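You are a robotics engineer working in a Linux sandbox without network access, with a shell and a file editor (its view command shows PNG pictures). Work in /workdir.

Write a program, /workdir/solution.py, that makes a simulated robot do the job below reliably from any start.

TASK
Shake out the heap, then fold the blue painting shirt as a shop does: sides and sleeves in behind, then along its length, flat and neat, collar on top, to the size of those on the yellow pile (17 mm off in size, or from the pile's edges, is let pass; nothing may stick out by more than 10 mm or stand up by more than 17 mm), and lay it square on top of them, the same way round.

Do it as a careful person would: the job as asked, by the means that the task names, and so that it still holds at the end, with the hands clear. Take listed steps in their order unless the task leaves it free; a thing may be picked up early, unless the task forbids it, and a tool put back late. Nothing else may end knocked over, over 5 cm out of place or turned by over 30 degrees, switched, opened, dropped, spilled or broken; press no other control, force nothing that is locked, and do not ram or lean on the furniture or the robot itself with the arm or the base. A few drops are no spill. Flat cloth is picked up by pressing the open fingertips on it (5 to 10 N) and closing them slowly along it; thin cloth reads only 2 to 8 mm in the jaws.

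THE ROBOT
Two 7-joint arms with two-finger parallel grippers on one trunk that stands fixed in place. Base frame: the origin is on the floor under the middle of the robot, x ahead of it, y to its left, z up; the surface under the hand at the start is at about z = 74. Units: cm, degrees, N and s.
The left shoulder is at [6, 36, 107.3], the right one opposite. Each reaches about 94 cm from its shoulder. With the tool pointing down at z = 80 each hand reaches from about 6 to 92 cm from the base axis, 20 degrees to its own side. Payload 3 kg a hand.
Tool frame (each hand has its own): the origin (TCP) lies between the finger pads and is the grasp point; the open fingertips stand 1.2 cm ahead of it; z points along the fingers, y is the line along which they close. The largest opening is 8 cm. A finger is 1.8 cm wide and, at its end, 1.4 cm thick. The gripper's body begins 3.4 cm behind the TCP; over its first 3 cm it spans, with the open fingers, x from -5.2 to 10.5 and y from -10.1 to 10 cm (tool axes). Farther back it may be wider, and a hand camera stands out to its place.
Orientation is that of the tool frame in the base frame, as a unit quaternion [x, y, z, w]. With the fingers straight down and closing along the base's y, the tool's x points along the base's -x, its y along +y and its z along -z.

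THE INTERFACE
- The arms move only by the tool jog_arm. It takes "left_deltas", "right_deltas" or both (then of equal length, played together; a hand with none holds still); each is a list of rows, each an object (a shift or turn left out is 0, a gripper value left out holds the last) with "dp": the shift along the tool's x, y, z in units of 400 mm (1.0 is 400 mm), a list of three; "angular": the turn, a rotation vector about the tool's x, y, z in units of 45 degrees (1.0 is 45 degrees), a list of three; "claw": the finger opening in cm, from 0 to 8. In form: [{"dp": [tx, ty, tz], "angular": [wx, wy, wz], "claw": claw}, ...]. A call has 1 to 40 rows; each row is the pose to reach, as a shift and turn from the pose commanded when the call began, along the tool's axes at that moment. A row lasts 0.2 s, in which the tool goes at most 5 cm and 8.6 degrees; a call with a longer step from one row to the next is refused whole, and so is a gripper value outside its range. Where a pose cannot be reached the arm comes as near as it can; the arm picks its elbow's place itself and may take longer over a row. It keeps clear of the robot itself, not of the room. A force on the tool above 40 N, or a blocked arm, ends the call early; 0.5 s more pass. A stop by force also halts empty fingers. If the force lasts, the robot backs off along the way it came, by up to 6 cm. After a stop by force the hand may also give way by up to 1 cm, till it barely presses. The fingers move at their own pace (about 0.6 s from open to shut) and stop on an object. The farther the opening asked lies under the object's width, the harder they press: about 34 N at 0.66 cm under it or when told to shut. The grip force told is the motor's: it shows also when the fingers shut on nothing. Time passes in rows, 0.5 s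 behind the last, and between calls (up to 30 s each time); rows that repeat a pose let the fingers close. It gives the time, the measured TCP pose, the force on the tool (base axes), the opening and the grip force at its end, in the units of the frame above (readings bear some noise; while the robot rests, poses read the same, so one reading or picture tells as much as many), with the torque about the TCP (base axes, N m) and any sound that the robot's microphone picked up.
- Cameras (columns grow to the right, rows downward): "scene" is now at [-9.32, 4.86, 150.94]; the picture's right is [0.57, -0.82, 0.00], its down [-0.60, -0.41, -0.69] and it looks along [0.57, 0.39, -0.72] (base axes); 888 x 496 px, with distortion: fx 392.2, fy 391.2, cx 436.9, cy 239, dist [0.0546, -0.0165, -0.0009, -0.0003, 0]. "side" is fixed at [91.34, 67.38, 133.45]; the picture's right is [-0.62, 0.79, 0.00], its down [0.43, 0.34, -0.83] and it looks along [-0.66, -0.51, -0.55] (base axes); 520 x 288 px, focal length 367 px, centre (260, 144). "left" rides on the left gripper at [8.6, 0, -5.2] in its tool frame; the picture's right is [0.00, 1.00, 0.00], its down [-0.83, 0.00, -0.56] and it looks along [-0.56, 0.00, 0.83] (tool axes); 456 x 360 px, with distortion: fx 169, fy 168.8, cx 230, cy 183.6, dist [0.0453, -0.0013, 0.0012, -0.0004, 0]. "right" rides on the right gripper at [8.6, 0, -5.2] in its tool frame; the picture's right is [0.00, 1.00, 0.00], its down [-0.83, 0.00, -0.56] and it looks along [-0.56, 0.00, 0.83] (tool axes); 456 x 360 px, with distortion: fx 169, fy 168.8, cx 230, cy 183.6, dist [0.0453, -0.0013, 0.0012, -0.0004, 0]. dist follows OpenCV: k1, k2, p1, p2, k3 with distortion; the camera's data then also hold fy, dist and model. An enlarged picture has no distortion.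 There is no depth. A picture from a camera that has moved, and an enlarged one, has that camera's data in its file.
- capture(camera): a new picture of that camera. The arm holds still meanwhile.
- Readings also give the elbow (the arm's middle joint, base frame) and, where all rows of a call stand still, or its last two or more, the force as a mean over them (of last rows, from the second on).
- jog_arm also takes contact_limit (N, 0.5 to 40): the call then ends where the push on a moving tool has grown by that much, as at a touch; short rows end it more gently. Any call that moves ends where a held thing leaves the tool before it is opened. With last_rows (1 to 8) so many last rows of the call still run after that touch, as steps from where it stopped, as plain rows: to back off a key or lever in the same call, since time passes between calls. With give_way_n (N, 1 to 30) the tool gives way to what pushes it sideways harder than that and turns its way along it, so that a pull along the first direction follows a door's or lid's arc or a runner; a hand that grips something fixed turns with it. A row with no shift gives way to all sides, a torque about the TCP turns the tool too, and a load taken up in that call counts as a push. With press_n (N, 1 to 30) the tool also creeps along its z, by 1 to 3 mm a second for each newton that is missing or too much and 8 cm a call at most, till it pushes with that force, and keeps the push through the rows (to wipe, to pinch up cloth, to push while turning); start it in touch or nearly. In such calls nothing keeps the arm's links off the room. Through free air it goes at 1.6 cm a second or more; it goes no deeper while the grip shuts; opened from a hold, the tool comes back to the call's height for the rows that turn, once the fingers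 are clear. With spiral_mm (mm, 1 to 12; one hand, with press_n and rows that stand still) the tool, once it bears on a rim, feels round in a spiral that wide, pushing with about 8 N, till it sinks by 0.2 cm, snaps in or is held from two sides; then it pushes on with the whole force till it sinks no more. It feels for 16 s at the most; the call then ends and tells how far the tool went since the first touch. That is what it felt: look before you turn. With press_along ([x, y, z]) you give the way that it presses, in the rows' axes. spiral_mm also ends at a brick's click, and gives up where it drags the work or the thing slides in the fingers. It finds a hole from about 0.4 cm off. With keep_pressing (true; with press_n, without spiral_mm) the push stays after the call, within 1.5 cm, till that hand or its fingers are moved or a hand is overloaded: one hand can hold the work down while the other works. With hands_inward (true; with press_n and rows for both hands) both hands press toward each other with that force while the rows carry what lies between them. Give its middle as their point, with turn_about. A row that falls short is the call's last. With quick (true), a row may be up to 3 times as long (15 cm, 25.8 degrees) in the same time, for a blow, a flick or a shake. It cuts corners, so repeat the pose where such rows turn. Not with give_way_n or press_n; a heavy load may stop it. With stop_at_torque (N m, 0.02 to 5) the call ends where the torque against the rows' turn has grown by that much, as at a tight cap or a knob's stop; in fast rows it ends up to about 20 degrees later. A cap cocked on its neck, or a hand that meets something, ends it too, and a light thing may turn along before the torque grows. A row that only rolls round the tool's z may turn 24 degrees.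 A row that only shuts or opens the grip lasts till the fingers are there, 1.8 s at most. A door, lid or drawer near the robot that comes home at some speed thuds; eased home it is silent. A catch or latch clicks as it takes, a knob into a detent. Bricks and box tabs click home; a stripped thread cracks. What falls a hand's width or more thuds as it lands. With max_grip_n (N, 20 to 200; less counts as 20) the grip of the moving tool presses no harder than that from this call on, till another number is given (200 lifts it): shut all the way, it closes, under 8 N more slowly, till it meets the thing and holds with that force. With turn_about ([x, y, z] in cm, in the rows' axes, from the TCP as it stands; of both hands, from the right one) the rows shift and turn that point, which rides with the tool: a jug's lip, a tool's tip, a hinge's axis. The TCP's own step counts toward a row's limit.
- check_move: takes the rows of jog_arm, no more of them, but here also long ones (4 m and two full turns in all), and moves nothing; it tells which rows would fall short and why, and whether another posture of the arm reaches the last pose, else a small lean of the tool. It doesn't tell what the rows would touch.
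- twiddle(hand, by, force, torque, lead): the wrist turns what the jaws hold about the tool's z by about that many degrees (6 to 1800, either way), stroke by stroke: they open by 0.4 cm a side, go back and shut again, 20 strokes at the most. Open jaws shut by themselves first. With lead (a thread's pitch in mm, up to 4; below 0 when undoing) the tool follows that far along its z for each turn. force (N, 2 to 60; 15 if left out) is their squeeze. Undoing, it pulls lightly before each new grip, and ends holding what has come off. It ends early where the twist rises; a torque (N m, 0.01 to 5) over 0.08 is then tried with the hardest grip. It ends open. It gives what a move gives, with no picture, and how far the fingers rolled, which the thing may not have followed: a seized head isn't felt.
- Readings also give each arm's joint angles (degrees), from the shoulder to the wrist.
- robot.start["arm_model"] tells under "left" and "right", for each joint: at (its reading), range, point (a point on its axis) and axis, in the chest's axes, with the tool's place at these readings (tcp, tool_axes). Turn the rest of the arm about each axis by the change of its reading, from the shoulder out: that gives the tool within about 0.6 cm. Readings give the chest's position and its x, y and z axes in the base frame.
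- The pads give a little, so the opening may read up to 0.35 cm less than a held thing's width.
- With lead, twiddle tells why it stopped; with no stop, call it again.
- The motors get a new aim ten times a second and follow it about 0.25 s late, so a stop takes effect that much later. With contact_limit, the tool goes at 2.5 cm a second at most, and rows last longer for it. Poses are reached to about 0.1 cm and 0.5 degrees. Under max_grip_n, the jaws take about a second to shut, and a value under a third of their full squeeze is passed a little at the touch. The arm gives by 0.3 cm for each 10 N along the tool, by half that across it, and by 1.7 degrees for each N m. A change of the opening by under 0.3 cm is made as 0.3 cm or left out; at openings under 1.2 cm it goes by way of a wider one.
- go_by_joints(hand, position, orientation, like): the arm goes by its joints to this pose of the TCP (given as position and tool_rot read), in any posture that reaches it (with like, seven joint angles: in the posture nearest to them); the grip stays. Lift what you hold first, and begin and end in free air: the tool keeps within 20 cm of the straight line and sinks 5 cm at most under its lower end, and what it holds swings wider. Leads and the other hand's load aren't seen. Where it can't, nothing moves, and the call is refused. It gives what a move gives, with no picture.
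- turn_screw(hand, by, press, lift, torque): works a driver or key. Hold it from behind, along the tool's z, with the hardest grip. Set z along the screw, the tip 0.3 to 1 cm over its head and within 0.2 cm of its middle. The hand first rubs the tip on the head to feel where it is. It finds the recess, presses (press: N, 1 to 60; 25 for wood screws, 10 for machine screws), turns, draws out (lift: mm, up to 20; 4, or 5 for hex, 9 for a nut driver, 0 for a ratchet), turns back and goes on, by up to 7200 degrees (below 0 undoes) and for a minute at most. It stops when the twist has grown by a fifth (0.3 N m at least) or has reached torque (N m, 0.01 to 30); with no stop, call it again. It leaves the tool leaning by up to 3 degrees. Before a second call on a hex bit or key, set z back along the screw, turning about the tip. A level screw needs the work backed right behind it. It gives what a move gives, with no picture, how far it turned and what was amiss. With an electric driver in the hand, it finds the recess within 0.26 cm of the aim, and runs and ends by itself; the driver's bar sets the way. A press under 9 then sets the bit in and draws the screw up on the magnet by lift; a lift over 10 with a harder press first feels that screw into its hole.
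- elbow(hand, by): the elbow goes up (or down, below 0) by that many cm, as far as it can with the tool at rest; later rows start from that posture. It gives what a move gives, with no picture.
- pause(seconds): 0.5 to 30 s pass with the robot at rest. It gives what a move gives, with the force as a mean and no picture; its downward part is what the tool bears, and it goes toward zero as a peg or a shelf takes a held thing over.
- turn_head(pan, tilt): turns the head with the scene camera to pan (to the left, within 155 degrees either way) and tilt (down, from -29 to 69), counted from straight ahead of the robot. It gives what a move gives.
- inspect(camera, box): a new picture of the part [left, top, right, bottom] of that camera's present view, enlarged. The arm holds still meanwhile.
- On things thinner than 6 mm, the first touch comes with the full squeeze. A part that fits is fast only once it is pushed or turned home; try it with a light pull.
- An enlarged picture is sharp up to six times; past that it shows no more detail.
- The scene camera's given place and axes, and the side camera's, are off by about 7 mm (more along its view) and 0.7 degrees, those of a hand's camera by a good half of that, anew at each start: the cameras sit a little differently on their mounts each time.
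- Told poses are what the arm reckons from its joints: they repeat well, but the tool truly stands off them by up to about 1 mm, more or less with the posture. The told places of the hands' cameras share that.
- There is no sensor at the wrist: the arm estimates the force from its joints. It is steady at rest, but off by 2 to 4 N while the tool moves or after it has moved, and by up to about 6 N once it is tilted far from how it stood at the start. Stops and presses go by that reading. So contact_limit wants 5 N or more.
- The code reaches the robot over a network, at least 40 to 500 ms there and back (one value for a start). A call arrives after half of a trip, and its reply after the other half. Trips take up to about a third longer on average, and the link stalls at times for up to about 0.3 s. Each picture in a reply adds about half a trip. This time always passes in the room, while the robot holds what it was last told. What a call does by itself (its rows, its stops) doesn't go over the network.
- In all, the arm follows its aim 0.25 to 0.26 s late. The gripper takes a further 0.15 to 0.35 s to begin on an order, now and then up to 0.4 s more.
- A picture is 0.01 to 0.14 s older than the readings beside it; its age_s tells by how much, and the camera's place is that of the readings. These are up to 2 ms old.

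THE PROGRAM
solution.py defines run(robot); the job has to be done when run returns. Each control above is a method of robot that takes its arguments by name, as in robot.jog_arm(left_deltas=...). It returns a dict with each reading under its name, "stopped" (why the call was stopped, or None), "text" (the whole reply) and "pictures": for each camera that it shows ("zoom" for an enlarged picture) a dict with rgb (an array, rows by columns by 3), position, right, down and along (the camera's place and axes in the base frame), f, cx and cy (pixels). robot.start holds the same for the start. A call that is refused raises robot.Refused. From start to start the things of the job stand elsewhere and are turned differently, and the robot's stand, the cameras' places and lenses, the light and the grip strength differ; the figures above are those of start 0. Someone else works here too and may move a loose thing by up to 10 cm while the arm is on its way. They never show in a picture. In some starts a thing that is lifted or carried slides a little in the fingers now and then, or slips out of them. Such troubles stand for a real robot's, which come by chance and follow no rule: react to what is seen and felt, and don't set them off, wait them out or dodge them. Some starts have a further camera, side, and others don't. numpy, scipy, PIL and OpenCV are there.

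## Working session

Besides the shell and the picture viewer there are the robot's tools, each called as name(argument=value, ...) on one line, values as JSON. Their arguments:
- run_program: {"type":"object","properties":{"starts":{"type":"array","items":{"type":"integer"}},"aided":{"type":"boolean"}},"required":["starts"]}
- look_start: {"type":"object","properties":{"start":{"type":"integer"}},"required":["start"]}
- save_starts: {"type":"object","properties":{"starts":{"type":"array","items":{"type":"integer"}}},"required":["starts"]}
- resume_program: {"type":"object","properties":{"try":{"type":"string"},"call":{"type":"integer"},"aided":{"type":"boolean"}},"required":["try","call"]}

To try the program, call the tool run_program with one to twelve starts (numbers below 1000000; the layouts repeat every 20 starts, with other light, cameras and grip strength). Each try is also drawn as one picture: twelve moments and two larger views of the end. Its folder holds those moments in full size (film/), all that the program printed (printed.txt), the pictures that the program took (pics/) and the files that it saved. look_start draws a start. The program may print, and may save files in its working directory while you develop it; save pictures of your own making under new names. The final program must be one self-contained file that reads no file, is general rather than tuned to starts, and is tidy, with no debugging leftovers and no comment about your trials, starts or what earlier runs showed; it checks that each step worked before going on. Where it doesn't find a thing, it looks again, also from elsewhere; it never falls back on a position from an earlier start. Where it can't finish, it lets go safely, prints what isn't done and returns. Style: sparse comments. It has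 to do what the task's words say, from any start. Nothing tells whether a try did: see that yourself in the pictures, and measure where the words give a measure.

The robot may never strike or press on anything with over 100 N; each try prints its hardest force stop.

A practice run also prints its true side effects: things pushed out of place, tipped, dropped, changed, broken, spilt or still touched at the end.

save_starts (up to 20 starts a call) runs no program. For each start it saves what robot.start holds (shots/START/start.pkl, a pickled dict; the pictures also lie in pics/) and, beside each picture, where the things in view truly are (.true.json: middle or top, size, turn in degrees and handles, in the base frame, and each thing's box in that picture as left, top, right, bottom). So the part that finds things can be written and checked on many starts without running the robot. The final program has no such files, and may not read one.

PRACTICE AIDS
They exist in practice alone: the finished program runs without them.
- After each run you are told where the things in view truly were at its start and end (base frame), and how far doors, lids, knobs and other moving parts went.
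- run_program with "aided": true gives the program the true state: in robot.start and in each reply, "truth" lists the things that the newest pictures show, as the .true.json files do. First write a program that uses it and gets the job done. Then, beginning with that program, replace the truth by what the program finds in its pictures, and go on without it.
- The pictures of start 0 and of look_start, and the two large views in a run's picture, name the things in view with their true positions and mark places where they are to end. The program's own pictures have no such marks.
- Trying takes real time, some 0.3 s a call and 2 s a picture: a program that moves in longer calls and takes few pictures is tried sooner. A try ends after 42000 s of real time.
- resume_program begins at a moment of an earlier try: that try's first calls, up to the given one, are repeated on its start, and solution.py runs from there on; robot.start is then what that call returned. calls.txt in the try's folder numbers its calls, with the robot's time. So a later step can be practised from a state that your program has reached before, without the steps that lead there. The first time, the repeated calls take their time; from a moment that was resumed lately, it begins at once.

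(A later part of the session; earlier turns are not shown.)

```bash
cd /workdir; python3 -c "
import json,pickle
for s in range(20):
    d=pickle.load(open(f'shots/{s}/start.pkl','rb'))
    print(s, d['left_position'], d['right_position'], d.get('chest position'), d.get('head pan, tilt'), list(d['pictures']), d['pictures']['scene']['position'])
    t=json.load(open(f'shots/{s}/pics/000_scene.true.json'))
    for o in (t if isinstance(t,list) else t['things']):
        print('    ',{k:v for k,v in o.items() if k!='box'})
"
```

```text
0 [46.2, 48.58, 109.49] [40.85, 3.53, 110.91] [0.0, -0.0, 107.32] [34.4, 46.3] ['scene', 'right', 'left', 'side'] [ -9.32   4.86 150.94]
     {'name': 'blue painting shirt', 'centre': [56.6, 37.7, 77.0], 'corners': [[47.1, 39.5, 74.3], [58.0, 28.9, 74.9], [67.4, 37.6, 75.1], [52.6, 49.1, 74.8]], 'top_z': 83.8, 'own_corners': [[63.7, 38.5, 74.2], [58.2, 37.9, 74.1], [53.0, 47.9, 74.1], [62.6, 30.2, 74.1]], 'lies_open': 0.2, 'neck': [48.0, 40.4, 74.4]}
     {'name': 'folded yellow painting shirt', 'centre': [59.2, 10.1, 77.1], 'size': [18.9, 22.9, 2.1], 'yaw': -67.0, 'tilt': 0, 'foot_top_z': [76.1, 78.2]}
     {'name': 'folded yellow painting shirt', 'centre': [60.0, 10.8, 75.0], 'size': [18.9, 22.9, 2.1], 'yaw': -70.0, 'tilt': 0, 'foot_top_z': [73.8, 76.2]}
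     {'name': 'orange paint pan', 'centre': [54.0, -19.5, 74.7], 'size': [2.0, 3.2, 1.5], 'yaw': -89.0, 'tilt': 0, 'foot_top_z': [74.0, 75.5]}
1 [38.43, 45.7, 101.31] [62.81, 1.83, 111.01] [0.01, -0.0, 107.31] [23.6, 45.7] ['scene', 'right', 'left', 'side'] [ -8.48   3.46 151.02]
     {'name': 'blue painting shirt', 'centre': [58.4, 40.3, 77.0], 'corners': [[47.6, 40.4, 75.1], [62.4, 28.9, 74.8], [67.9, 38.5, 74.3], [57.0, 49.1, 74.9]], 'top_z': 83.8, 'own_corners': [[51.3, 39.5, 74.2], [56.8, 40.1, 74.1], [62.0, 30.1, 74.1], [52.4, 47.8, 74.1]], 'lies_open': 0.2, 'neck': [67.0, 37.6, 74.4]}
     {'name': 'folded yellow painting shirt', 'centre': [68.3, 8.8, 77.1], 'size': [18.9, 22.9, 2.1], 'yaw': -86.0, 'tilt': 0, 'foot_top_z': [76.1, 78.2]}
     {'name': 'folded yellow painting shirt', 'centre': [69.5, 9.4, 75.0], 'size': [18.9, 22.9, 2.1], 'yaw': -89.0, 'tilt': 0, 'foot_top_z': [73.8, 76.2]}
     {'name': 'teal paint pan', 'centre': [60.5, -19.5, 74.7], 'size': [2.0, 3.2, 1.5], 'yaw': -86.0, 'tilt': 0, 'foot_top_z': [74.0, 75.5]}
     {'name': 'brown paint pan', 'centre': [67.0, -19.5, 74.7], 'size': [2.0, 3.2, 1.5], 'yaw': -92.0, 'tilt': 0, 'foot_top_z': [74.0, 75.5]}
     {'name': 'orange paint pan', 'centre': [54.0, -19.5, 74.7], 'size': [2.0, 3.2, 1.5], 'yaw': -89.0, 'tilt': 0, 'foot_top_z': [74.0, 75.5]}
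     {'name': 'purple paint pan', 'centre': [73.5, -19.5, 74.7], 'size': [2.0, 3.2, 1.5], 'yaw': -89.0, 'tilt': 0, 'foot_top_z': [74.0, 75.5]}
     {'name': 'pink paint pan', 'centre': [60.5, -24.7, 74.7], 'size': [2.0, 3.2, 1.5], 'yaw': -93.0, 'tilt': 0, 'foot_top_z': [74.0, 75.5]}
2 [39.9, 54.03, 102.7] [40.62, 5.96, 106.07] [0.01, 0.01, 107.31] [47.9, 36.1] ['scene', 'right', 'left', 'side'] [-10.09   6.98 152.54]
     {'name': 'blue painting shirt', 'centre': [56.6, 37.7, 77.0], 'corners': [[47.1, 39.5, 74.3], [58.0, 28.9, 74.9], [67.4, 37.6, 75.1], [52.6, 49.1, 74.8]], 'top_z': 83.8, 'own_corners': [[63.7, 38.5, 74.2], [58.2, 37.9, 74.1], [53.0, 47.9, 74.1], [62.6, 30.2, 74.1]], 'lies_open': 0.2, 'neck': [48.0, 40.4, 74.4]}
     {'name': 'folded yellow painting shirt', 'centre': [56.6, 4.0, 77.1], 'size': [18.9, 22.9, 2.1], 'yaw': -121.0, 'tilt': 0, 'foot_top_z': [76.1, 78.2]}
     {'name': 'folded yellow painting shirt', 'centre': [57.5, 4.2, 75.0], 'size': [18.9, 22.9, 2.1], 'yaw': -124.0, 'tilt': 0, 'foot_top_z': [73.8, 76.2]}
     {'name': 'orange paint pan', 'centre': [54.0, -19.5, 74.7], 'size': [2.0, 3.2, 1.5], 'yaw': -89.0, 'tilt': 0, 'foot_top_z': [74.0, 75.5]}
     {'name': 'teal paint pan', 'centre': [60.5, -19.5, 74.7], 'size': [2.0, 3.2, 1.5], 'yaw': -86.0, 'tilt': 0, 'foot_top_z': [74.0, 75.5]}
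3 [34.91, 46.8, 104.01] [57.16, 1.04, 106.1] [0.01, 0.01, 107.29] [24.6, 45.8] ['scene', 'right', 'left', 'side'] [ -8.54   3.6  151.  ]
     {'name': 'blue painting shirt', 'centre': [58.4, 40.3, 77.0], 'corners': [[47.6, 40.4, 75.1], [62.4, 28.9, 74.8], [67.9, 38.5, 74.3], [57.0, 49.1, 74.9]], 'top_z': 83.8, 'own_corners': [[51.3, 39.5, 74.2], [56.8, 40.1, 74.1], [62.0, 30.1, 74.1], [52.4, 47.8, 74.1]], 'lies_open': 0.2, 'neck': [67.0, 37.6, 74.4]}
     {'name': 'folded yellow painting shirt', 'centre': [64.2, 7.7, 77.1], 'size': [18.9, 22.9, 2.1], 'yaw': -92.0, 'tilt': 0, 'foot_top_z': [76.1, 78.2]}
     {'name': 'folded yellow painting shirt', 'centre': [65.2, 7.8, 75.0], 'size': [18.9, 22.9, 2.1], 'yaw': -95.0, 'tilt': 0, 'foot_top_z': [73.8, 76.2]}
     {'name': 'orange paint pan', 'centre': [54.0, -19.5, 74.7], 'size': [2.0, 3.2, 1.5], 'yaw': -89.0, 'tilt': 0, 'foot_top_z': [74.0, 75.5]}
     {'name': 'teal paint pan', 'centre': [60.5, -19.5, 74.7], 'size': [2.0, 3.2, 1.5], 'yaw': -86.0, 'tilt': 0, 'foot_top_z': [74.0, 75.5]}
     {'name': 'brown paint pan', 'centre': [67.0, -19.5, 74.7], 'size': [2.0, 3.2, 1.5], 'yaw': -92.0, 'tilt': 0, 'foot_top_z': [74.0, 75.5]}
     {'name': 'beige paint pan', 'centre': [54.0, -24.7, 74.7], 'size': [2.0, 3.2, 1.5], 'yaw': -87.0, 'tilt': 0, 'foot_top_z': [74.0, 75.5]}
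     {'name': 'pink paint pan', 'centre': [60.5, -24.7, 74.7], 'size': [2.0, 3.2, 1.5], 'yaw': -93.0, 'tilt': 0, 'foot_top_z': [74.0, 75.5]}
     {'name': 'purple paint pan', 'centre': [73.5, -19.5, 74.7], 'size': [2.0, 3.2, 1.5], 'yaw': -89.0, 'tilt': 0, 'foot_top_z': [74.0, 75.5]}
     {'name': 'yellow paint pan', 'centre': [67.0, -24.7, 74.7], 'size': [2.0, 3.2, 1.5], 'yaw': -90.0, 'tilt': 0, 'foot_top_z': [74.0, 75.5]}
     {'name': 'green paint pan', 'centre': [73.5, -24.7, 74.7], 'size': [2.0, 3.2, 1.5], 'yaw': -87.0, 'tilt': 0, 'foot_top_z': [74.0, 75.5]}
     {'name': 'blue paint pan', 'centre': [54.0, -29.9, 74.7], 'size': [2.0, 3.2, 1.5], 'yaw': -94.0, 'tilt': 0, 'foot_top_z': [74.0, 75.5]}
     {'name': 'grey paint pan', 'centre': [60.5, -29.9, 74.7], 'size': [2.0, 3.2, 1.5], 'yaw': -91.0, 'tilt': 0, 'foot_top_z': [74.0, 75.5]}
4 [37.68, 55.61, 104.58] [47.86, 7.59, 100.47] [-0.01, -0.0, 107.3] [26.0, 45.4] ['scene', 'right', 'left', 'side'] [ -8.61   3.79 151.06]
     {'name': 'blue painting shirt', 'centre': [58.4, 40.3, 77.0], 'corners': [[47.6, 40.4, 75.1], [62.4, 28.9, 74.8], [67.9, 38.5, 74.3], [57.0, 49.1, 74.9]], 'top_z': 83.8, 'own_corners': [[51.3, 39.5, 74.2], [56.8, 40.1, 74.1], [62.0, 30.1, 74.1], [52.4, 47.8, 74.1]], 'lies_open': 0.2, 'neck': [67.0, 37.6, 74.4]}
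     {'name': 'folded yellow painting shirt', 'centre': [51.2, 3.4, 77.1], 'size': [18.9, 22.9, 2.1], 'yaw': -87.0, 'tilt': 0, 'foot_top_z': [76.1, 78.2]}
     {'name': 'folded yellow painting shirt', 'centre': [52.3, 3.9, 75.0], 'size': [18.9, 22.9, 2.1], 'yaw': -90.0, 'tilt': 0, 'foot_top_z': [73.8, 76.2]}
     {'name': 'orange paint pan', 'centre': [54.0, -19.5, 74.7], 'size': [2.0, 3.2, 1.5], 'yaw': -89.0, 'tilt': 0, 'foot_top_z': [74.0, 75.5]}
     {'name': 'teal paint pan', 'centre': [60.5, -19.5, 74.7], 'size': [2.0, 3.2, 1.5], 'yaw': -86.0, 'tilt': 0, 'foot_top_z': [74.0, 75.5]}
     {'name': 'beige paint pan', 'centre': [54.0, -24.7, 74.7], 'size': [2.0, 3.2, 1.5], 'yaw': -87.0, 'tilt': 0, 'foot_top_z': [74.0, 75.5]}
     {'name': 'brown paint pan', 'centre': [67.0, -19.5, 74.7], 'size': [2.0, 3.2, 1.5], 'yaw': -92.0, 'tilt': 0, 'foot_top_z': [74.0, 75.5]}
     {'name': 'pink paint pan', 'centre': [60.5, -24.7, 74.7], 'size': [2.0, 3.2, 1.5], 'yaw': -93.0, 'tilt': 0, 'foot_top_z': [74.0, 75.5]}
5 [31.67, 43.89, 107.88] [51.99, 1.15, 106.92] [-0.01, -0.0, 107.32] [31.4, 45.4] ['scene', 'right', 'left', 'side'] [ -9.     4.52 151.07]
     {'name': 'blue painting shirt', 'centre': [56.6, 37.7, 77.0], 'corners': [[47.1, 39.5, 74.3], [58.0, 28.9, 74.9], [67.4, 37.6, 75.1], [52.6, 49.1, 74.8]], 'top_z': 83.8, 'own_corners': [[63.7, 38.5, 74.2], [58.2, 37.9, 74.1], [53.0, 47.9, 74.1], [62.6, 30.2, 74.1]], 'lies_open': 0.2, 'neck': [48.0, 40.4, 74.4]}
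     {'name': 'folded yellow painting shirt', 'centre': [63.9, 7.5, 77.1], 'size': [18.9, 22.9, 2.1], 'yaw': -87.0, 'tilt': 0, 'foot_top_z': [76.1, 78.2]}
     {'name': 'folded yellow painting shirt', 'centre': [65.0, 8.1, 75.0], 'size': [18.9, 22.9, 2.1], 'yaw': -89.0, 'tilt': 0, 'foot_top_z': [73.8, 76.2]}
     {'name': 'orange paint pan', 'centre': [54.0, -19.5, 74.7], 'size': [2.0, 3.2, 1.5], 'yaw': -89.0, 'tilt': 0, 'foot_top_z': [74.0, 75.5]}
     {'name': 'teal paint pan', 'centre': [60.5, -19.5, 74.7], 'size': [2.0, 3.2, 1.5], 'yaw': -86.0, 'tilt': 0, 'foot_top_z': [74.0, 75.5]}
     {'name': 'brown paint pan', 'centre': [67.0, -19.5, 74.7], 'size': [2.0, 3.2, 1.5], 'yaw': -92.0, 'tilt': 0, 'foot_top_z': [74.0, 75.5]}
     {'name': 'beige paint pan', 'centre': [54.0, -24.7, 74.7], 'size': [2.0, 3.2, 1.5], 'yaw': -87.0, 'tilt': 0, 'foot_top_z': [74.0, 75.5]}
     {'name': 'pink paint pan', 'centre': [60.5, -24.7, 74.7], 'size': [2.0, 3.2, 1.5], 'yaw': -93.0, 'tilt': 0, 'foot_top_z': [74.0, 75.5]}
     {'name': 'purple paint pan', 'centre': [73.5, -19.5, 74.7], 'size': [2.0, 3.2, 1.5], 'yaw': -89.0, 'tilt': 0, 'foot_top_z': [74.0, 75.5]}
     {'name': 'yellow paint pan', 'centre': [67.0, -24.7, 74.7], 'size': [2.0, 3.2, 1.5], 'yaw': -90.0, 'tilt': 0, 'foot_top_z': [74.0, 75.5]}
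     {'name': 'blue paint pan', 'centre': [54.0, -29.9, 74.7], 'size': [2.0, 3.2, 1.5], 'yaw': -94.0, 'tilt': 0, 'foot_top_z': [74.0, 75.5]}
6 [32.95, 47.46, 110.11] [48.49, 2.37, 104.58] [-0.0, -0.01, 107.31] [27.3, 44.4] ['scene', 'right', 'left', 'side'] [ -8.61   4.02 151.23]
     {'name': 'blue painting shirt', 'centre': [56.6, 37.8, 77.0], 'corners': [[47.0, 39.5, 74.3], [58.0, 28.9, 74.9], [67.4, 37.6, 75.1], [52.6, 49.1, 74.8]], 'top_z': 83.8, 'own_corners': [[63.7, 38.6, 74.2], [58.2, 37.9, 74.1], [53.0, 47.9, 74.1], [62.6, 30.2, 74.1]], 'lies_open': 0.2, 'neck': [48.0, 40.4, 74.4]}
     {'name': 'folded yellow painting shirt', 'centre': [51.2, 1.7, 77.1], 'size': [18.9, 22.9, 2.1], 'yaw': -101.0, 'tilt': 0, 'foot_top_z': [76.1, 78.2]}
     {'name': 'folded yellow painting shirt', 'centre': [52.2, 1.5, 75.0], 'size': [18.9, 22.9, 2.1], 'yaw': -104.0, 'tilt': 0, 'foot_top_z': [73.8, 76.2]}
     {'name': 'orange paint pan', 'centre': [54.0, -19.5, 74.7], 'size': [2.0, 3.2, 1.5], 'yaw': -89.0, 'tilt': 0, 'foot_top_z': [74.0, 75.5]}
     {'name': 'teal paint pan', 'centre': [60.5, -19.5, 74.7], 'size': [2.0, 3.2, 1.5], 'yaw': -86.0, 'tilt': 0, 'foot_top_z': [74.0, 75.5]}
     {'name': 'beige paint pan', 'centre': [54.0, -24.7, 74.7], 'size': [2.0, 3.2, 1.5], 'yaw': -87.0, 'tilt': 0, 'foot_top_z': [74.0, 75.5]}
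     {'name': 'brown paint pan', 'centre': [67.0, -19.5, 74.7], 'size': [2.0, 3.2, 1.5], 'yaw': -92.0, 'tilt': 0, 'foot_top_z': [74.0, 75.5]}
     {'name': 'pink paint pan', 'centre': [60.5, -24.7, 74.7], 'size': [2.0, 3.2, 1.5], 'yaw': -93.0, 'tilt': 0, 'foot_top_z': [74.0, 75.5]}
     {'name': 'blue paint pan', 'centre': [54.0, -29.9, 74.7], 'size': [2.0, 3.2, 1.5], 'yaw': -94.0, 'tilt': 0, 'foot_top_z': [74.0, 75.5]}
     {'name': 'yellow paint pan', 'centre': [67.0, -24.7, 74.7], 'size': [2.0, 3.2, 1.5], 'yaw': -90.0, 'tilt': 0, 'foot_top_z': [74.0, 75.5]}
     {'name': 'purple paint pan', 'centre': [73.5, -19.5, 74.7], 'size': [2.0, 3.2, 1.5], 'yaw': -89.0, 'tilt': 0, 'foot_top_z': [74.0, 75.5]}
7 [35.01, 43.33, 103.76] [40.58, 6.13, 108.31] [-0.0, -0.01, 107.29] [25.8, 44.2] ['scene', 'right', 'left', 'side'] [ -8.49   3.81 151.25]
     {'name': 'blue painting shirt', 'centre': [56.6, 37.8, 77.0], 'corners': [[47.0, 39.5, 74.3], [58.0, 28.9, 74.9], [67.4, 37.6, 75.1], [52.6, 49.1, 74.8]], 'top_z': 83.8, 'own_corners': [[63.7, 38.6, 74.2], [58.2, 37.9, 74.1], [53.0, 47.9, 74.1], [62.6, 30.2, 74.1]], 'lies_open': 0.2, 'neck': [48.0, 40.4, 74.4]}
     {'name': 'folded yellow painting shirt', 'centre': [61.8, -0.9, 77.1], 'size': [18.9, 22.9, 2.1], 'yaw': -84.0, 'tilt': 0, 'foot_top_z': [76.1, 78.2]}
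     {'name': 'folded yellow painting shirt', 'centre': [63.0, -0.1, 75.0], 'size': [18.9, 22.9, 2.1], 'yaw': -87.0, 'tilt': 0, 'foot_top_z': [73.8, 76.2]}
     {'name': 'orange paint pan', 'centre': [54.0, -19.5, 74.7], 'size': [2.0, 3.2, 1.5], 'yaw': -89.0, 'tilt': 0, 'foot_top_z': [74.0, 75.5]}
8 [34.06, 52.22, 105.96] [40.39, 7.29, 110.81] [0.01, 0.0, 107.31] [21.8, 47.0] ['scene', 'right', 'left', 'side'] [ -8.48   3.16 150.82]
     {'name': 'blue painting shirt', 'centre': [58.4, 40.3, 77.0], 'corners': [[47.6, 40.4, 75.1], [62.4, 28.9, 74.8], [67.9, 38.5, 74.3], [57.0, 49.1, 74.9]], 'top_z': 83.8, 'own_corners': [[51.3, 39.5, 74.2], [56.8, 40.1, 74.1], [62.0, 30.1, 74.1], [52.4, 47.8, 74.1]], 'lies_open': 0.2, 'neck': [67.0, 37.6, 74.4]}
     {'name': 'folded yellow painting shirt', 'centre': [58.3, 9.6, 77.1], 'size': [18.9, 22.9, 2.1], 'yaw': -107.0, 'tilt': 0, 'foot_top_z': [76.1, 78.2]}
     {'name': 'folded yellow painting shirt', 'centre': [59.3, 9.7, 75.0], 'size': [18.9, 22.9, 2.1], 'yaw': -110.0, 'tilt': 0, 'foot_top_z': [73.8, 76.2]}
9 [34.41, 46.86, 107.76] [40.5, 6.88, 110.48] [0.01, -0.01, 107.31] [30.6, 45.3] ['scene', 'right', 'left', 'side'] [ -8.74   4.53 150.86]
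     {'name': 'blue painting shirt', 'centre': [56.6, 37.8, 77.0], 'corners': [[47.0, 39.5, 74.3], [58.0, 28.9, 74.9], [67.4, 37.6, 75.1], [52.6, 49.1, 74.8]], 'top_z': 83.8, 'own_corners': [[63.7, 38.6, 74.2], [58.2, 37.9, 74.1], [53.0, 47.9, 74.1], [62.6, 30.2, 74.1]], 'lies_open': 0.2, 'neck': [48.0, 40.4, 74.4]}
     {'name': 'folded yellow painting shirt', 'centre': [68.7, 7.2, 77.1], 'size': [18.9, 22.9, 2.1], 'yaw': -106.0, 'tilt': 0, 'foot_top_z': [76.1, 78.2]}
10 [37.96, 56.04, 105.86] [47.86, 7.86, 103.27] [-0.0, 0.01, 107.28] [21.5, 46.2] ['scene', 'right', 'left', 'side'] [ -8.4    3.15 150.95]
     {'name': 'blue painting shirt', 'centre': [58.4, 40.3, 77.0], 'corners': [[47.6, 40.4, 75.1], [62.4, 28.9, 74.8], [67.9, 38.5, 74.3], [57.0, 49.1, 74.9]], 'top_z': 83.8, 'own_corners': [[51.3, 39.5, 74.2], [56.8, 40.1, 74.1], [62.0, 30.1, 74.1], [52.4, 47.8, 74.1]], 'lies_open': 0.2, 'neck': [67.0, 37.6, 74.4]}
     {'name': 'folded yellow painting shirt', 'centre': [62.6, 5.8, 77.1], 'size': [18.9, 22.9, 2.1], 'yaw': -85.0, 'tilt': 0, 'foot_top_z': [76.1, 78.2]}
     {'name': 'folded yellow painting shirt', 'centre': [63.8, 6.5, 75.0], 'size': [18.9, 22.9, 2.1], 'yaw': -88.0, 'tilt': 0, 'foot_top_z': [73.8, 76.2]}
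     {'name': 'orange paint pan', 'centre': [54.0, -19.5, 74.7], 'size': [2.0, 3.2, 1.5], 'yaw': -89.0, 'tilt': 0, 'foot_top_z': [74.0, 75.5]}
     {'name': 'teal paint pan', 'centre': [60.5, -19.5, 74.7], 'size': [2.0, 3.2, 1.5], 'yaw': -86.0, 'tilt': 0, 'foot_top_z': [74.0, 75.5]}
     {'name': 'beige paint pan', 'centre': [54.0, -24.7, 74.7], 'size': [2.0, 3.2, 1.5], 'yaw': -87.0, 'tilt': 0, 'foot_top_z': [74.0, 75.5]}
     {'name': 'brown paint pan', 'centre': [67.0, -19.5, 74.7], 'size': [2.0, 3.2, 1.5], 'yaw': -92.0, 'tilt': 0, 'foot_top_z': [74.0, 75.5]}
11 [32.43, 41.55, 108.72] [40.52, 6.57, 107.22] [0.0, -0.01, 107.28] [25.9, 45.0] ['scene', 'right', 'left', 'side'] [ -8.57   3.81 151.13]
     {'name': 'blue painting shirt', 'centre': [56.6, 37.7, 77.0], 'corners': [[47.1, 39.5, 74.3], [58.0, 28.9, 74.9], [67.4, 37.6, 75.1], [52.6, 49.1, 74.8]], 'top_z': 83.8, 'own_corners': [[63.7, 38.5, 74.2], [58.2, 37.9, 74.1], [53.0, 47.9, 74.1], [62.6, 30.2, 74.1]], 'lies_open': 0.2, 'neck': [48.0, 40.4, 74.4]}
     {'name': 'folded yellow painting shirt', 'centre': [64.4, 0.3, 77.1], 'size': [18.9, 22.9, 2.1], 'yaw': -87.0, 'tilt': 0, 'foot_top_z': [76.1, 78.2]}
     {'name': 'folded yellow painting shirt', 'centre': [65.6, 0.9, 75.0], 'size': [18.9, 22.9, 2.1], 'yaw': -89.0, 'tilt': 0, 'foot_top_z': [73.8, 76.2]}
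     {'name': 'orange paint pan', 'centre': [54.0, -19.5, 74.7], 'size': [2.0, 3.2, 1.5], 'yaw': -89.0, 'tilt': 0, 'foot_top_z': [74.0, 75.5]}
12 [38.38, 53.57, 102.64] [63.04, 4.5, 101.37] [-0.0, 0.01, 107.29] [26.4, 45.2] ['scene', 'right', 'left', 'side'] [ -8.62   3.87 151.09]
     {'name': 'blue painting shirt', 'centre': [56.6, 37.7, 77.0], 'corners': [[47.1, 39.5, 74.3], [58.0, 28.9, 74.9], [67.4, 37.6, 75.1], [52.6, 49.1, 74.8]], 'top_z': 83.8, 'own_corners': [[63.7, 38.5, 74.2], [58.2, 37.9, 74.1], [53.0, 47.9, 74.1], [62.6, 30.2, 74.1]], 'lies_open': 0.2, 'neck': [48.0, 40.4, 74.4]}
     {'name': 'folded yellow painting shirt', 'centre': [51.5, 1.3, 77.1], 'size': [18.9, 22.9, 2.1], 'yaw': -97.0, 'tilt': 0, 'foot_top_z': [76.1, 78.2]}
     {'name': 'folded yellow painting shirt', 'centre': [52.5, 1.0, 75.0], 'size': [18.9, 22.9, 2.1], 'yaw': -100.0, 'tilt': 0, 'foot_top_z': [73.8, 76.2]}
     {'name': 'teal paint pan', 'centre': [60.5, -19.5, 74.7], 'size': [2.0, 3.2, 1.5], 'yaw': -86.0, 'tilt': 0, 'foot_top_z': [74.0, 75.5]}
     {'name': 'brown paint pan', 'centre': [67.0, -19.5, 74.7], 'size': [2.0, 3.2, 1.5], 'yaw': -92.0, 'tilt': 0, 'foot_top_z': [74.0, 75.5]}
     {'name': 'orange paint pan', 'centre': [54.0, -19.5, 74.7], 'size': [2.0, 3.2, 1.5], 'yaw': -89.0, 'tilt': 0, 'foot_top_z': [74.0, 75.5]}
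     {'name': 'purple paint pan', 'centre': [73.5, -19.5, 74.7], 'size': [2.0, 3.2, 1.5], 'yaw': -89.0, 'tilt': 0, 'foot_top_z': [74.0, 75.5]}
     {'name': 'pink paint pan', 'centre': [60.5, -24.7, 74.7], 'size': [2.0, 3.2, 1.5], 'yaw': -93.0, 'tilt': 0, 'foot_top_z': [74.0, 75.5]}
     {'name': 'yellow paint pan', 'centre': [67.0, -24.7, 74.7], 'size': [2.0, 3.2, 1.5], 'yaw': -90.0, 'tilt': 0, 'foot_top_z': [74.0, 75.5]}
     {'name': 'beige paint pan', 'centre': [54.0, -24.7, 74.7], 'size': [2.0, 3.2, 1.5], 'yaw': -87.0, 'tilt': 0, 'foot_top_z': [74.0, 75.5]}
     {'name': 'green paint pan', 'centre': [73.5, -24.7, 74.7], 'size': [2.0, 3.2, 1.5], 'yaw': -87.0, 'tilt': 0, 'foot_top_z': [74.0, 75.5]}
     {'name': 'grey paint pan', 'centre': [60.5, -29.9, 74.7], 'size': [2.0, 3.2, 1.5], 'yaw': -91.0, 'tilt': 0, 'foot_top_z': [74.0, 75.5]}
     {'name': 'black paint pan', 'centre': [67.0, -29.9, 74.7], 'size': [2.0, 3.2, 1.5], 'yaw': -88.0, 'tilt': 0, 'foot_top_z': [74.0, 75.5]}
     {'name': 'blue paint pan', 'centre': [54.0, -29.9, 74.7], 'size': [2.0, 3.2, 1.5], 'yaw': -94.0, 'tilt': 0, 'foot_top_z': [74.0, 75.5]}
     {'name': 'red paint pan', 'centre': [73.5, -29.9, 74.7], 'size': [2.0, 3.2, 1.5], 'yaw': -94.0, 'tilt': 0, 'foot_top_z': [74.0, 75.5]}
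13 [37.32, 54.1, 107.05] [53.18, 10.73, 103.53] [-0.01, -0.0, 107.29] [29.9, 44.5] ['scene', 'right', 'left', 'side'] [ -8.82   4.36 151.2 ]
     {'name': 'blue painting shirt', 'centre': [56.6, 37.8, 77.0], 'corners': [[47.0, 39.5, 74.3], [58.0, 28.9, 74.9], [67.4, 37.6, 75.1], [52.6, 49.1, 74.8]], 'top_z': 83.8, 'own_corners': [[63.7, 38.6, 74.2], [58.2, 37.9, 74.1], [53.0, 47.9, 74.1], [62.6, 30.2, 74.1]], 'lies_open': 0.2, 'neck': [48.0, 40.4, 74.4]}
     {'name': 'folded yellow painting shirt', 'centre': [66.2, 7.1, 77.1], 'size': [18.9, 22.9, 2.1], 'yaw': -117.0, 'tilt': 0, 'foot_top_z': [76.1, 78.2]}
     {'name': 'folded yellow painting shirt', 'centre': [67.1, 7.5, 75.0], 'size': [18.9, 22.9, 2.1], 'yaw': -120.0, 'tilt': 0, 'foot_top_z': [73.8, 76.2]}
     {'name': 'orange paint pan', 'centre': [54.0, -19.5, 74.7], 'size': [2.0, 3.2, 1.5], 'yaw': -89.0, 'tilt': 0, 'foot_top_z': [74.0, 75.5]}
     {'name': 'teal paint pan', 'centre': [60.5, -19.5, 74.7], 'size': [2.0, 3.2, 1.5], 'yaw': -86.0, 'tilt': 0, 'foot_top_z': [74.0, 75.5]}
     {'name': 'brown paint pan', 'centre': [67.0, -19.5, 74.7], 'size': [2.0, 3.2, 1.5], 'yaw': -92.0, 'tilt': 0, 'foot_top_z': [74.0, 75.5]}
14 [34.57, 42.18, 106.59] [40.92, 3.36, 108.25] [-0.0, 0.0, 107.31] [24.4, 45.4] ['scene', 'right', 'left', 'side'] [ -8.5    3.58 151.07]
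     {'name': 'blue painting shirt', 'centre': [56.6, 37.8, 77.0], 'corners': [[47.0, 39.5, 74.3], [58.0, 28.9, 74.9], [67.4, 37.6, 75.1], [52.6, 49.1, 74.8]], 'top_z': 83.8, 'own_corners': [[63.7, 38.6, 74.2], [58.2, 37.9, 74.1], [53.0, 47.9, 74.1], [62.6, 30.2, 74.1]], 'lies_open': 0.2, 'neck': [48.0, 40.4, 74.4]}
     {'name': 'folded yellow painting shirt', 'centre': [62.4, 2.3, 77.1], 'size': [18.9, 22.9, 2.1], 'yaw': -91.0, 'tilt': 0, 'foot_top_z': [76.1, 78.2]}
     {'name': 'folded yellow painting shirt', 'centre': [63.4, 2.4, 75.0], 'size': [18.9, 22.9, 2.1], 'yaw': -94.0, 'tilt': 0, 'foot_top_z': [73.8, 76.2]}
     {'name': 'orange paint pan', 'centre': [54.0, -19.5, 74.7], 'size': [2.0, 3.2, 1.5], 'yaw': -89.0, 'tilt': 0, 'foot_top_z': [74.0, 75.5]}
15 [43.36, 54.21, 102.04] [47.87, 8.14, 102.11] [-0.02, -0.01, 107.32] [39.4, 49.1] ['scene', 'right', 'left', 'side'] [ -9.97   5.28 150.52]
     {'name': 'blue painting shirt', 'centre': [56.6, 37.7, 77.0], 'corners': [[47.1, 39.5, 74.3], [58.0, 28.9, 74.9], [67.4, 37.6, 75.1], [52.6, 49.1, 74.8]], 'top_z': 83.8, 'own_corners': [[63.7, 38.5, 74.2], [58.2, 37.9, 74.1], [53.0, 47.9, 74.1], [62.6, 30.2, 74.1]], 'lies_open': 0.2, 'neck': [48.0, 40.4, 74.4]}
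     {'name': 'folded yellow painting shirt', 'centre': [63.7, 7.3, 77.1], 'size': [18.9, 22.9, 2.1], 'yaw': -77.0, 'tilt': 0, 'foot_top_z': [76.1, 78.2]}
     {'name': 'folded yellow painting shirt', 'centre': [64.7, 8.5, 75.0], 'size': [18.9, 22.9, 2.1], 'yaw': -79.0, 'tilt': 0, 'foot_top_z': [73.8, 76.2]}
     {'name': 'orange paint pan', 'centre': [54.0, -19.5, 74.7], 'size': [2.0, 3.2, 1.5], 'yaw': -89.0, 'tilt': 0, 'foot_top_z': [74.0, 75.5]}
     {'name': 'teal paint pan', 'centre': [60.5, -19.5, 74.7], 'size': [2.0, 3.2, 1.5], 'yaw': -86.0, 'tilt': 0, 'foot_top_z': [74.0, 75.5]}
     {'name': 'beige paint pan', 'centre': [54.0, -24.7, 74.7], 'size': [2.0, 3.2, 1.5], 'yaw': -87.0, 'tilt': 0, 'foot_top_z': [74.0, 75.5]}
     {'name': 'brown paint pan', 'centre': [67.0, -19.5, 74.7], 'size': [2.0, 3.2, 1.5], 'yaw': -92.0, 'tilt': 0, 'foot_top_z': [74.0, 75.5]}
     {'name': 'pink paint pan', 'centre': [60.5, -24.7, 74.7], 'size': [2.0, 3.2, 1.5], 'yaw': -93.0, 'tilt': 0, 'foot_top_z': [74.0, 75.5]}
16 [44.54, 51.23, 109.99] [53.81, 4.0, 108.17] [-0.01, 0.0, 107.31] [28.1, 45.0] ['scene', 'right', 'left', 'side'] [ -8.73   4.09 151.12]
     {'name': 'blue painting shirt', 'centre': [56.6, 37.8, 77.0], 'corners': [[47.0, 39.5, 74.3], [58.0, 28.9, 74.9], [67.4, 37.6, 75.1], [52.6, 49.1, 74.8]], 'top_z': 83.8, 'own_corners': [[63.7, 38.6, 74.2], [58.2, 37.9, 74.1], [53.0, 47.9, 74.1], [62.6, 30.2, 74.1]], 'lies_open': 0.2, 'neck': [48.0, 40.4, 74.4]}
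     {'name': 'folded yellow painting shirt', 'centre': [57.8, 6.7, 77.1], 'size': [18.9, 22.9, 2.1], 'yaw': -93.0, 'tilt': 0, 'foot_top_z': [76.1, 78.2]}
     {'name': 'folded yellow painting shirt', 'centre': [58.8, 6.6, 75.0], 'size': [18.9, 22.9, 2.1], 'yaw': -96.0, 'tilt': 0, 'foot_top_z': [73.8, 76.2]}
     {'name': 'orange paint pan', 'centre': [54.0, -19.5, 74.7], 'size': [2.0, 3.2, 1.5], 'yaw': -89.0, 'tilt': 0, 'foot_top_z': [74.0, 75.5]}
     {'name': 'teal paint pan', 'centre': [60.5, -19.5, 74.7], 'size': [2.0, 3.2, 1.5], 'yaw': -86.0, 'tilt': 0, 'foot_top_z': [74.0, 75.5]}
     {'name': 'brown paint pan', 'centre': [67.0, -19.5, 74.7], 'size': [2.0, 3.2, 1.5], 'yaw': -92.0, 'tilt': 0, 'foot_top_z': [74.0, 75.5]}
     {'name': 'beige paint pan', 'centre': [54.0, -24.7, 74.7], 'size': [2.0, 3.2, 1.5], 'yaw': -87.0, 'tilt': 0, 'foot_top_z': [74.0, 75.5]}
     {'name': 'pink paint pan', 'centre': [60.5, -24.7, 74.7], 'size': [2.0, 3.2, 1.5], 'yaw': -93.0, 'tilt': 0, 'foot_top_z': [74.0, 75.5]}
17 [37.64, 54.33, 107.05] [48.45, 2.86, 106.94] [-0.0, 0.01, 107.3] [27.0, 44.4] ['scene', 'right', 'left', 'side'] [ -8.59   3.98 151.23]
     {'name': 'blue painting shirt', 'centre': [56.6, 37.8, 77.0], 'corners': [[47.0, 39.5, 74.3], [58.0, 28.9, 74.9], [67.4, 37.6, 75.1], [52.6, 49.1, 74.8]], 'top_z': 83.8, 'own_corners': [[63.7, 38.6, 74.2], [58.2, 37.9, 74.1], [53.0, 47.9, 74.1], [62.6, 30.2, 74.1]], 'lies_open': 0.2, 'neck': [48.0, 40.4, 74.4]}
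     {'name': 'folded yellow painting shirt', 'centre': [62.8, 8.9, 77.1], 'size': [18.9, 22.9, 2.1], 'yaw': -67.0, 'tilt': 0, 'foot_top_z': [76.1, 78.2]}
     {'name': 'folded yellow painting shirt', 'centre': [63.6, 9.6, 75.0], 'size': [18.9, 22.9, 2.1], 'yaw': -70.0, 'tilt': 0, 'foot_top_z': [73.8, 76.2]}
     {'name': 'orange paint pan', 'centre': [54.0, -19.5, 74.7], 'size': [2.0, 3.2, 1.5], 'yaw': -89.0, 'tilt': 0, 'foot_top_z': [74.0, 75.5]}
     {'name': 'teal paint pan', 'centre': [60.5, -19.5, 74.7], 'size': [2.0, 3.2, 1.5], 'yaw': -86.0, 'tilt': 0, 'foot_top_z': [74.0, 75.5]}
     {'name': 'beige paint pan', 'centre': [54.0, -24.7, 74.7], 'size': [2.0, 3.2, 1.5], 'yaw': -87.0, 'tilt': 0, 'foot_top_z': [74.0, 75.5]}
     {'name': 'brown paint pan', 'centre': [67.0, -19.5, 74.7], 'size': [2.0, 3.2, 1.5], 'yaw': -92.0, 'tilt': 0, 'foot_top_z': [74.0, 75.5]}
     {'name': 'pink paint pan', 'centre': [60.5, -24.7, 74.7], 'size': [2.0, 3.2, 1.5], 'yaw': -93.0, 'tilt': 0, 'foot_top_z': [74.0, 75.5]}
18 [34.32, 51.13, 106.85] [57.11, 3.51, 103.45] [0.01, -0.01, 107.31] [23.3, 46.1] ['scene', 'right', 'left', 'side'] [ -8.49   3.4  150.96]
     {'name': 'blue painting shirt', 'centre': [56.6, 37.7, 77.0], 'corners': [[47.1, 39.5, 74.3], [58.0, 28.9, 74.9], [67.4, 37.6, 75.1], [52.6, 49.1, 74.8]], 'top_z': 83.8, 'own_corners': [[63.7, 38.5, 74.2], [58.2, 37.9, 74.1], [53.0, 47.9, 74.1], [62.6, 30.2, 74.1]], 'lies_open': 0.2, 'neck': [48.0, 40.4, 74.4]}
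     {'name': 'folded yellow painting shirt', 'centre': [61.0, 8.0, 77.1], 'size': [18.9, 22.9, 2.1], 'yaw': -101.0, 'tilt': 0, 'foot_top_z': [76.1, 78.2]}
     {'name': 'folded yellow painting shirt', 'centre': [62.0, 7.8, 75.0], 'size': [18.9, 22.9, 2.1], 'yaw': -103.0, 'tilt': 0, 'foot_top_z': [73.8, 76.2]}
     {'name': 'orange paint pan', 'centre': [54.0, -19.5, 74.7], 'size': [2.0, 3.2, 1.5], 'yaw': -89.0, 'tilt': 0, 'foot_top_z': [74.0, 75.5]}
     {'name': 'teal paint pan', 'centre': [60.5, -19.5, 74.7], 'size': [2.0, 3.2, 1.5], 'yaw': -86.0, 'tilt': 0, 'foot_top_z': [74.0, 75.5]}
     {'name': 'brown paint pan', 'centre': [67.0, -19.5, 74.7], 'size': [2.0, 3.2, 1.5], 'yaw': -92.0, 'tilt': 0, 'foot_top_z': [74.0, 75.5]}
     {'name': 'purple paint pan', 'centre': [73.5, -19.5, 74.7], 'size': [2.0, 3.2, 1.5], 'yaw': -89.0, 'tilt': 0, 'foot_top_z': [74.0, 75.5]}
     {'name': 'beige paint pan', 'centre': [54.0, -24.7, 74.7], 'size': [2.0, 3.2, 1.5], 'yaw': -87.0, 'tilt': 0, 'foot_top_z': [74.0, 75.5]}
     {'name': 'pink paint pan', 'centre': [60.5, -24.7, 74.7], 'size': [2.0, 3.2, 1.5], 'yaw': -93.0, 'tilt': 0, 'foot_top_z': [74.0, 75.5]}
     {'name': 'yellow paint pan', 'centre': [67.0, -24.7, 74.7], 'size': [2.0, 3.2, 1.5], 'yaw': -90.0, 'tilt': 0, 'foot_top_z': [74.0, 75.5]}
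     {'name': 'green paint pan', 'centre': [73.5, -24.7, 74.7], 'size': [2.0, 3.2, 1.5], 'yaw': -87.0, 'tilt': 0, 'foot_top_z': [74.0, 75.5]}
     {'name': 'blue paint pan', 'centre': [54.0, -29.9, 74.7], 'size': [2.0, 3.2, 1.5], 'yaw': -94.0, 'tilt': 0, 'foot_top_z': [74.0, 75.5]}
     {'name': 'grey paint pan', 'centre': [60.5, -29.9, 74.7], 'size': [2.0, 3.2, 1.5], 'yaw': -91.0, 'tilt': 0, 'foot_top_z': [74.0, 75.5]}
19 [37.22, 39.73, 108.57] [48.09, 6.61, 103.13] [-0.0, -0.0, 107.29] [24.1, 46.3] ['scene', 'right', 'left', 'side'] [ -8.56   3.5  150.93]
     {'name': 'blue painting shirt', 'centre': [58.4, 40.3, 77.0], 'corners': [[47.6, 40.4, 75.1], [62.4, 28.9, 74.8], [67.9, 38.5, 74.3], [57.0, 49.1, 74.9]], 'top_z': 83.8, 'own_corners': [[51.3, 39.5, 74.2], [56.8, 40.1, 74.1], [62.0, 30.1, 74.1], [52.4, 47.8, 74.1]], 'lies_open': 0.2, 'neck': [67.0, 37.6, 74.4]}
     {'name': 'folded yellow painting shirt', 'centre': [64.8, 0.6, 77.1], 'size': [18.9, 22.9, 2.1], 'yaw': -101.0, 'tilt': 0, 'foot_top_z': [76.1, 78.2]}
     {'name': 'folded yellow painting shirt', 'centre': [65.8, 0.5, 75.0], 'size': [18.9, 22.9, 2.1], 'yaw': -104.0, 'tilt': 0, 'foot_top_z': [73.8, 76.2]}
     {'name': 'orange paint pan', 'centre': [54.0, -19.5, 74.7], 'size': [2.0, 3.2, 1.5], 'yaw': -89.0, 'tilt': 0, 'foot_top_z': [74.0, 75.5]}
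     {'name': 'teal paint pan', 'centre': [60.5, -19.5, 74.7], 'size': [2.0, 3.2, 1.5], 'yaw': -86.0, 'tilt': 0, 'foot_top_z': [74.0, 75.5]}
     {'name': 'beige paint pan', 'centre': [54.0, -24.7, 74.7], 'size': [2.0, 3.2, 1.5], 'yaw': -87.0, 'tilt': 0, 'foot_top_z': [74.0, 75.5]}
     {'name': 'brown paint pan', 'centre': [67.0, -19.5, 74.7], 'size': [2.0, 3.2, 1.5], 'yaw': -92.0, 'tilt': 0, 'foot_top_z': [74.0, 75.5]}
     {'name': 'pink paint pan', 'centre': [60.5, -24.7, 74.7], 'size': [2.0, 3.2, 1.5], 'yaw': -93.0, 'tilt': 0, 'foot_top_z': [74.0, 75.5]}
```

```bash
cd /workdir; mkdir -p dev; python3 -c "
from PIL import Image
for cam,cols in (('scene',2),('right',4),('left',4)):
    ims=[Image.open(f'shots/{s}/pics/000_{cam}.png') for s in range(20)]
    if cam=='scene': ims=ims[:8]
    w,h=ims[0].size
    rows=(len(ims)+cols-1)//cols
    M=Image.new('RGB',(w*cols,h*rows))
    for i,im in enumerate(ims): M.paste(im,((i%cols)*w,(i//cols)*h))
    M.save(f'dev/m_{cam}.jpg',quality=88)
    print(cam,set(im.size for im in ims))
import mujoco; print(mujoco.__version__)
"
```

```text
scene {(888, 496)}
right {(456, 360)}
left {(456, 360)}
3.10.0
```

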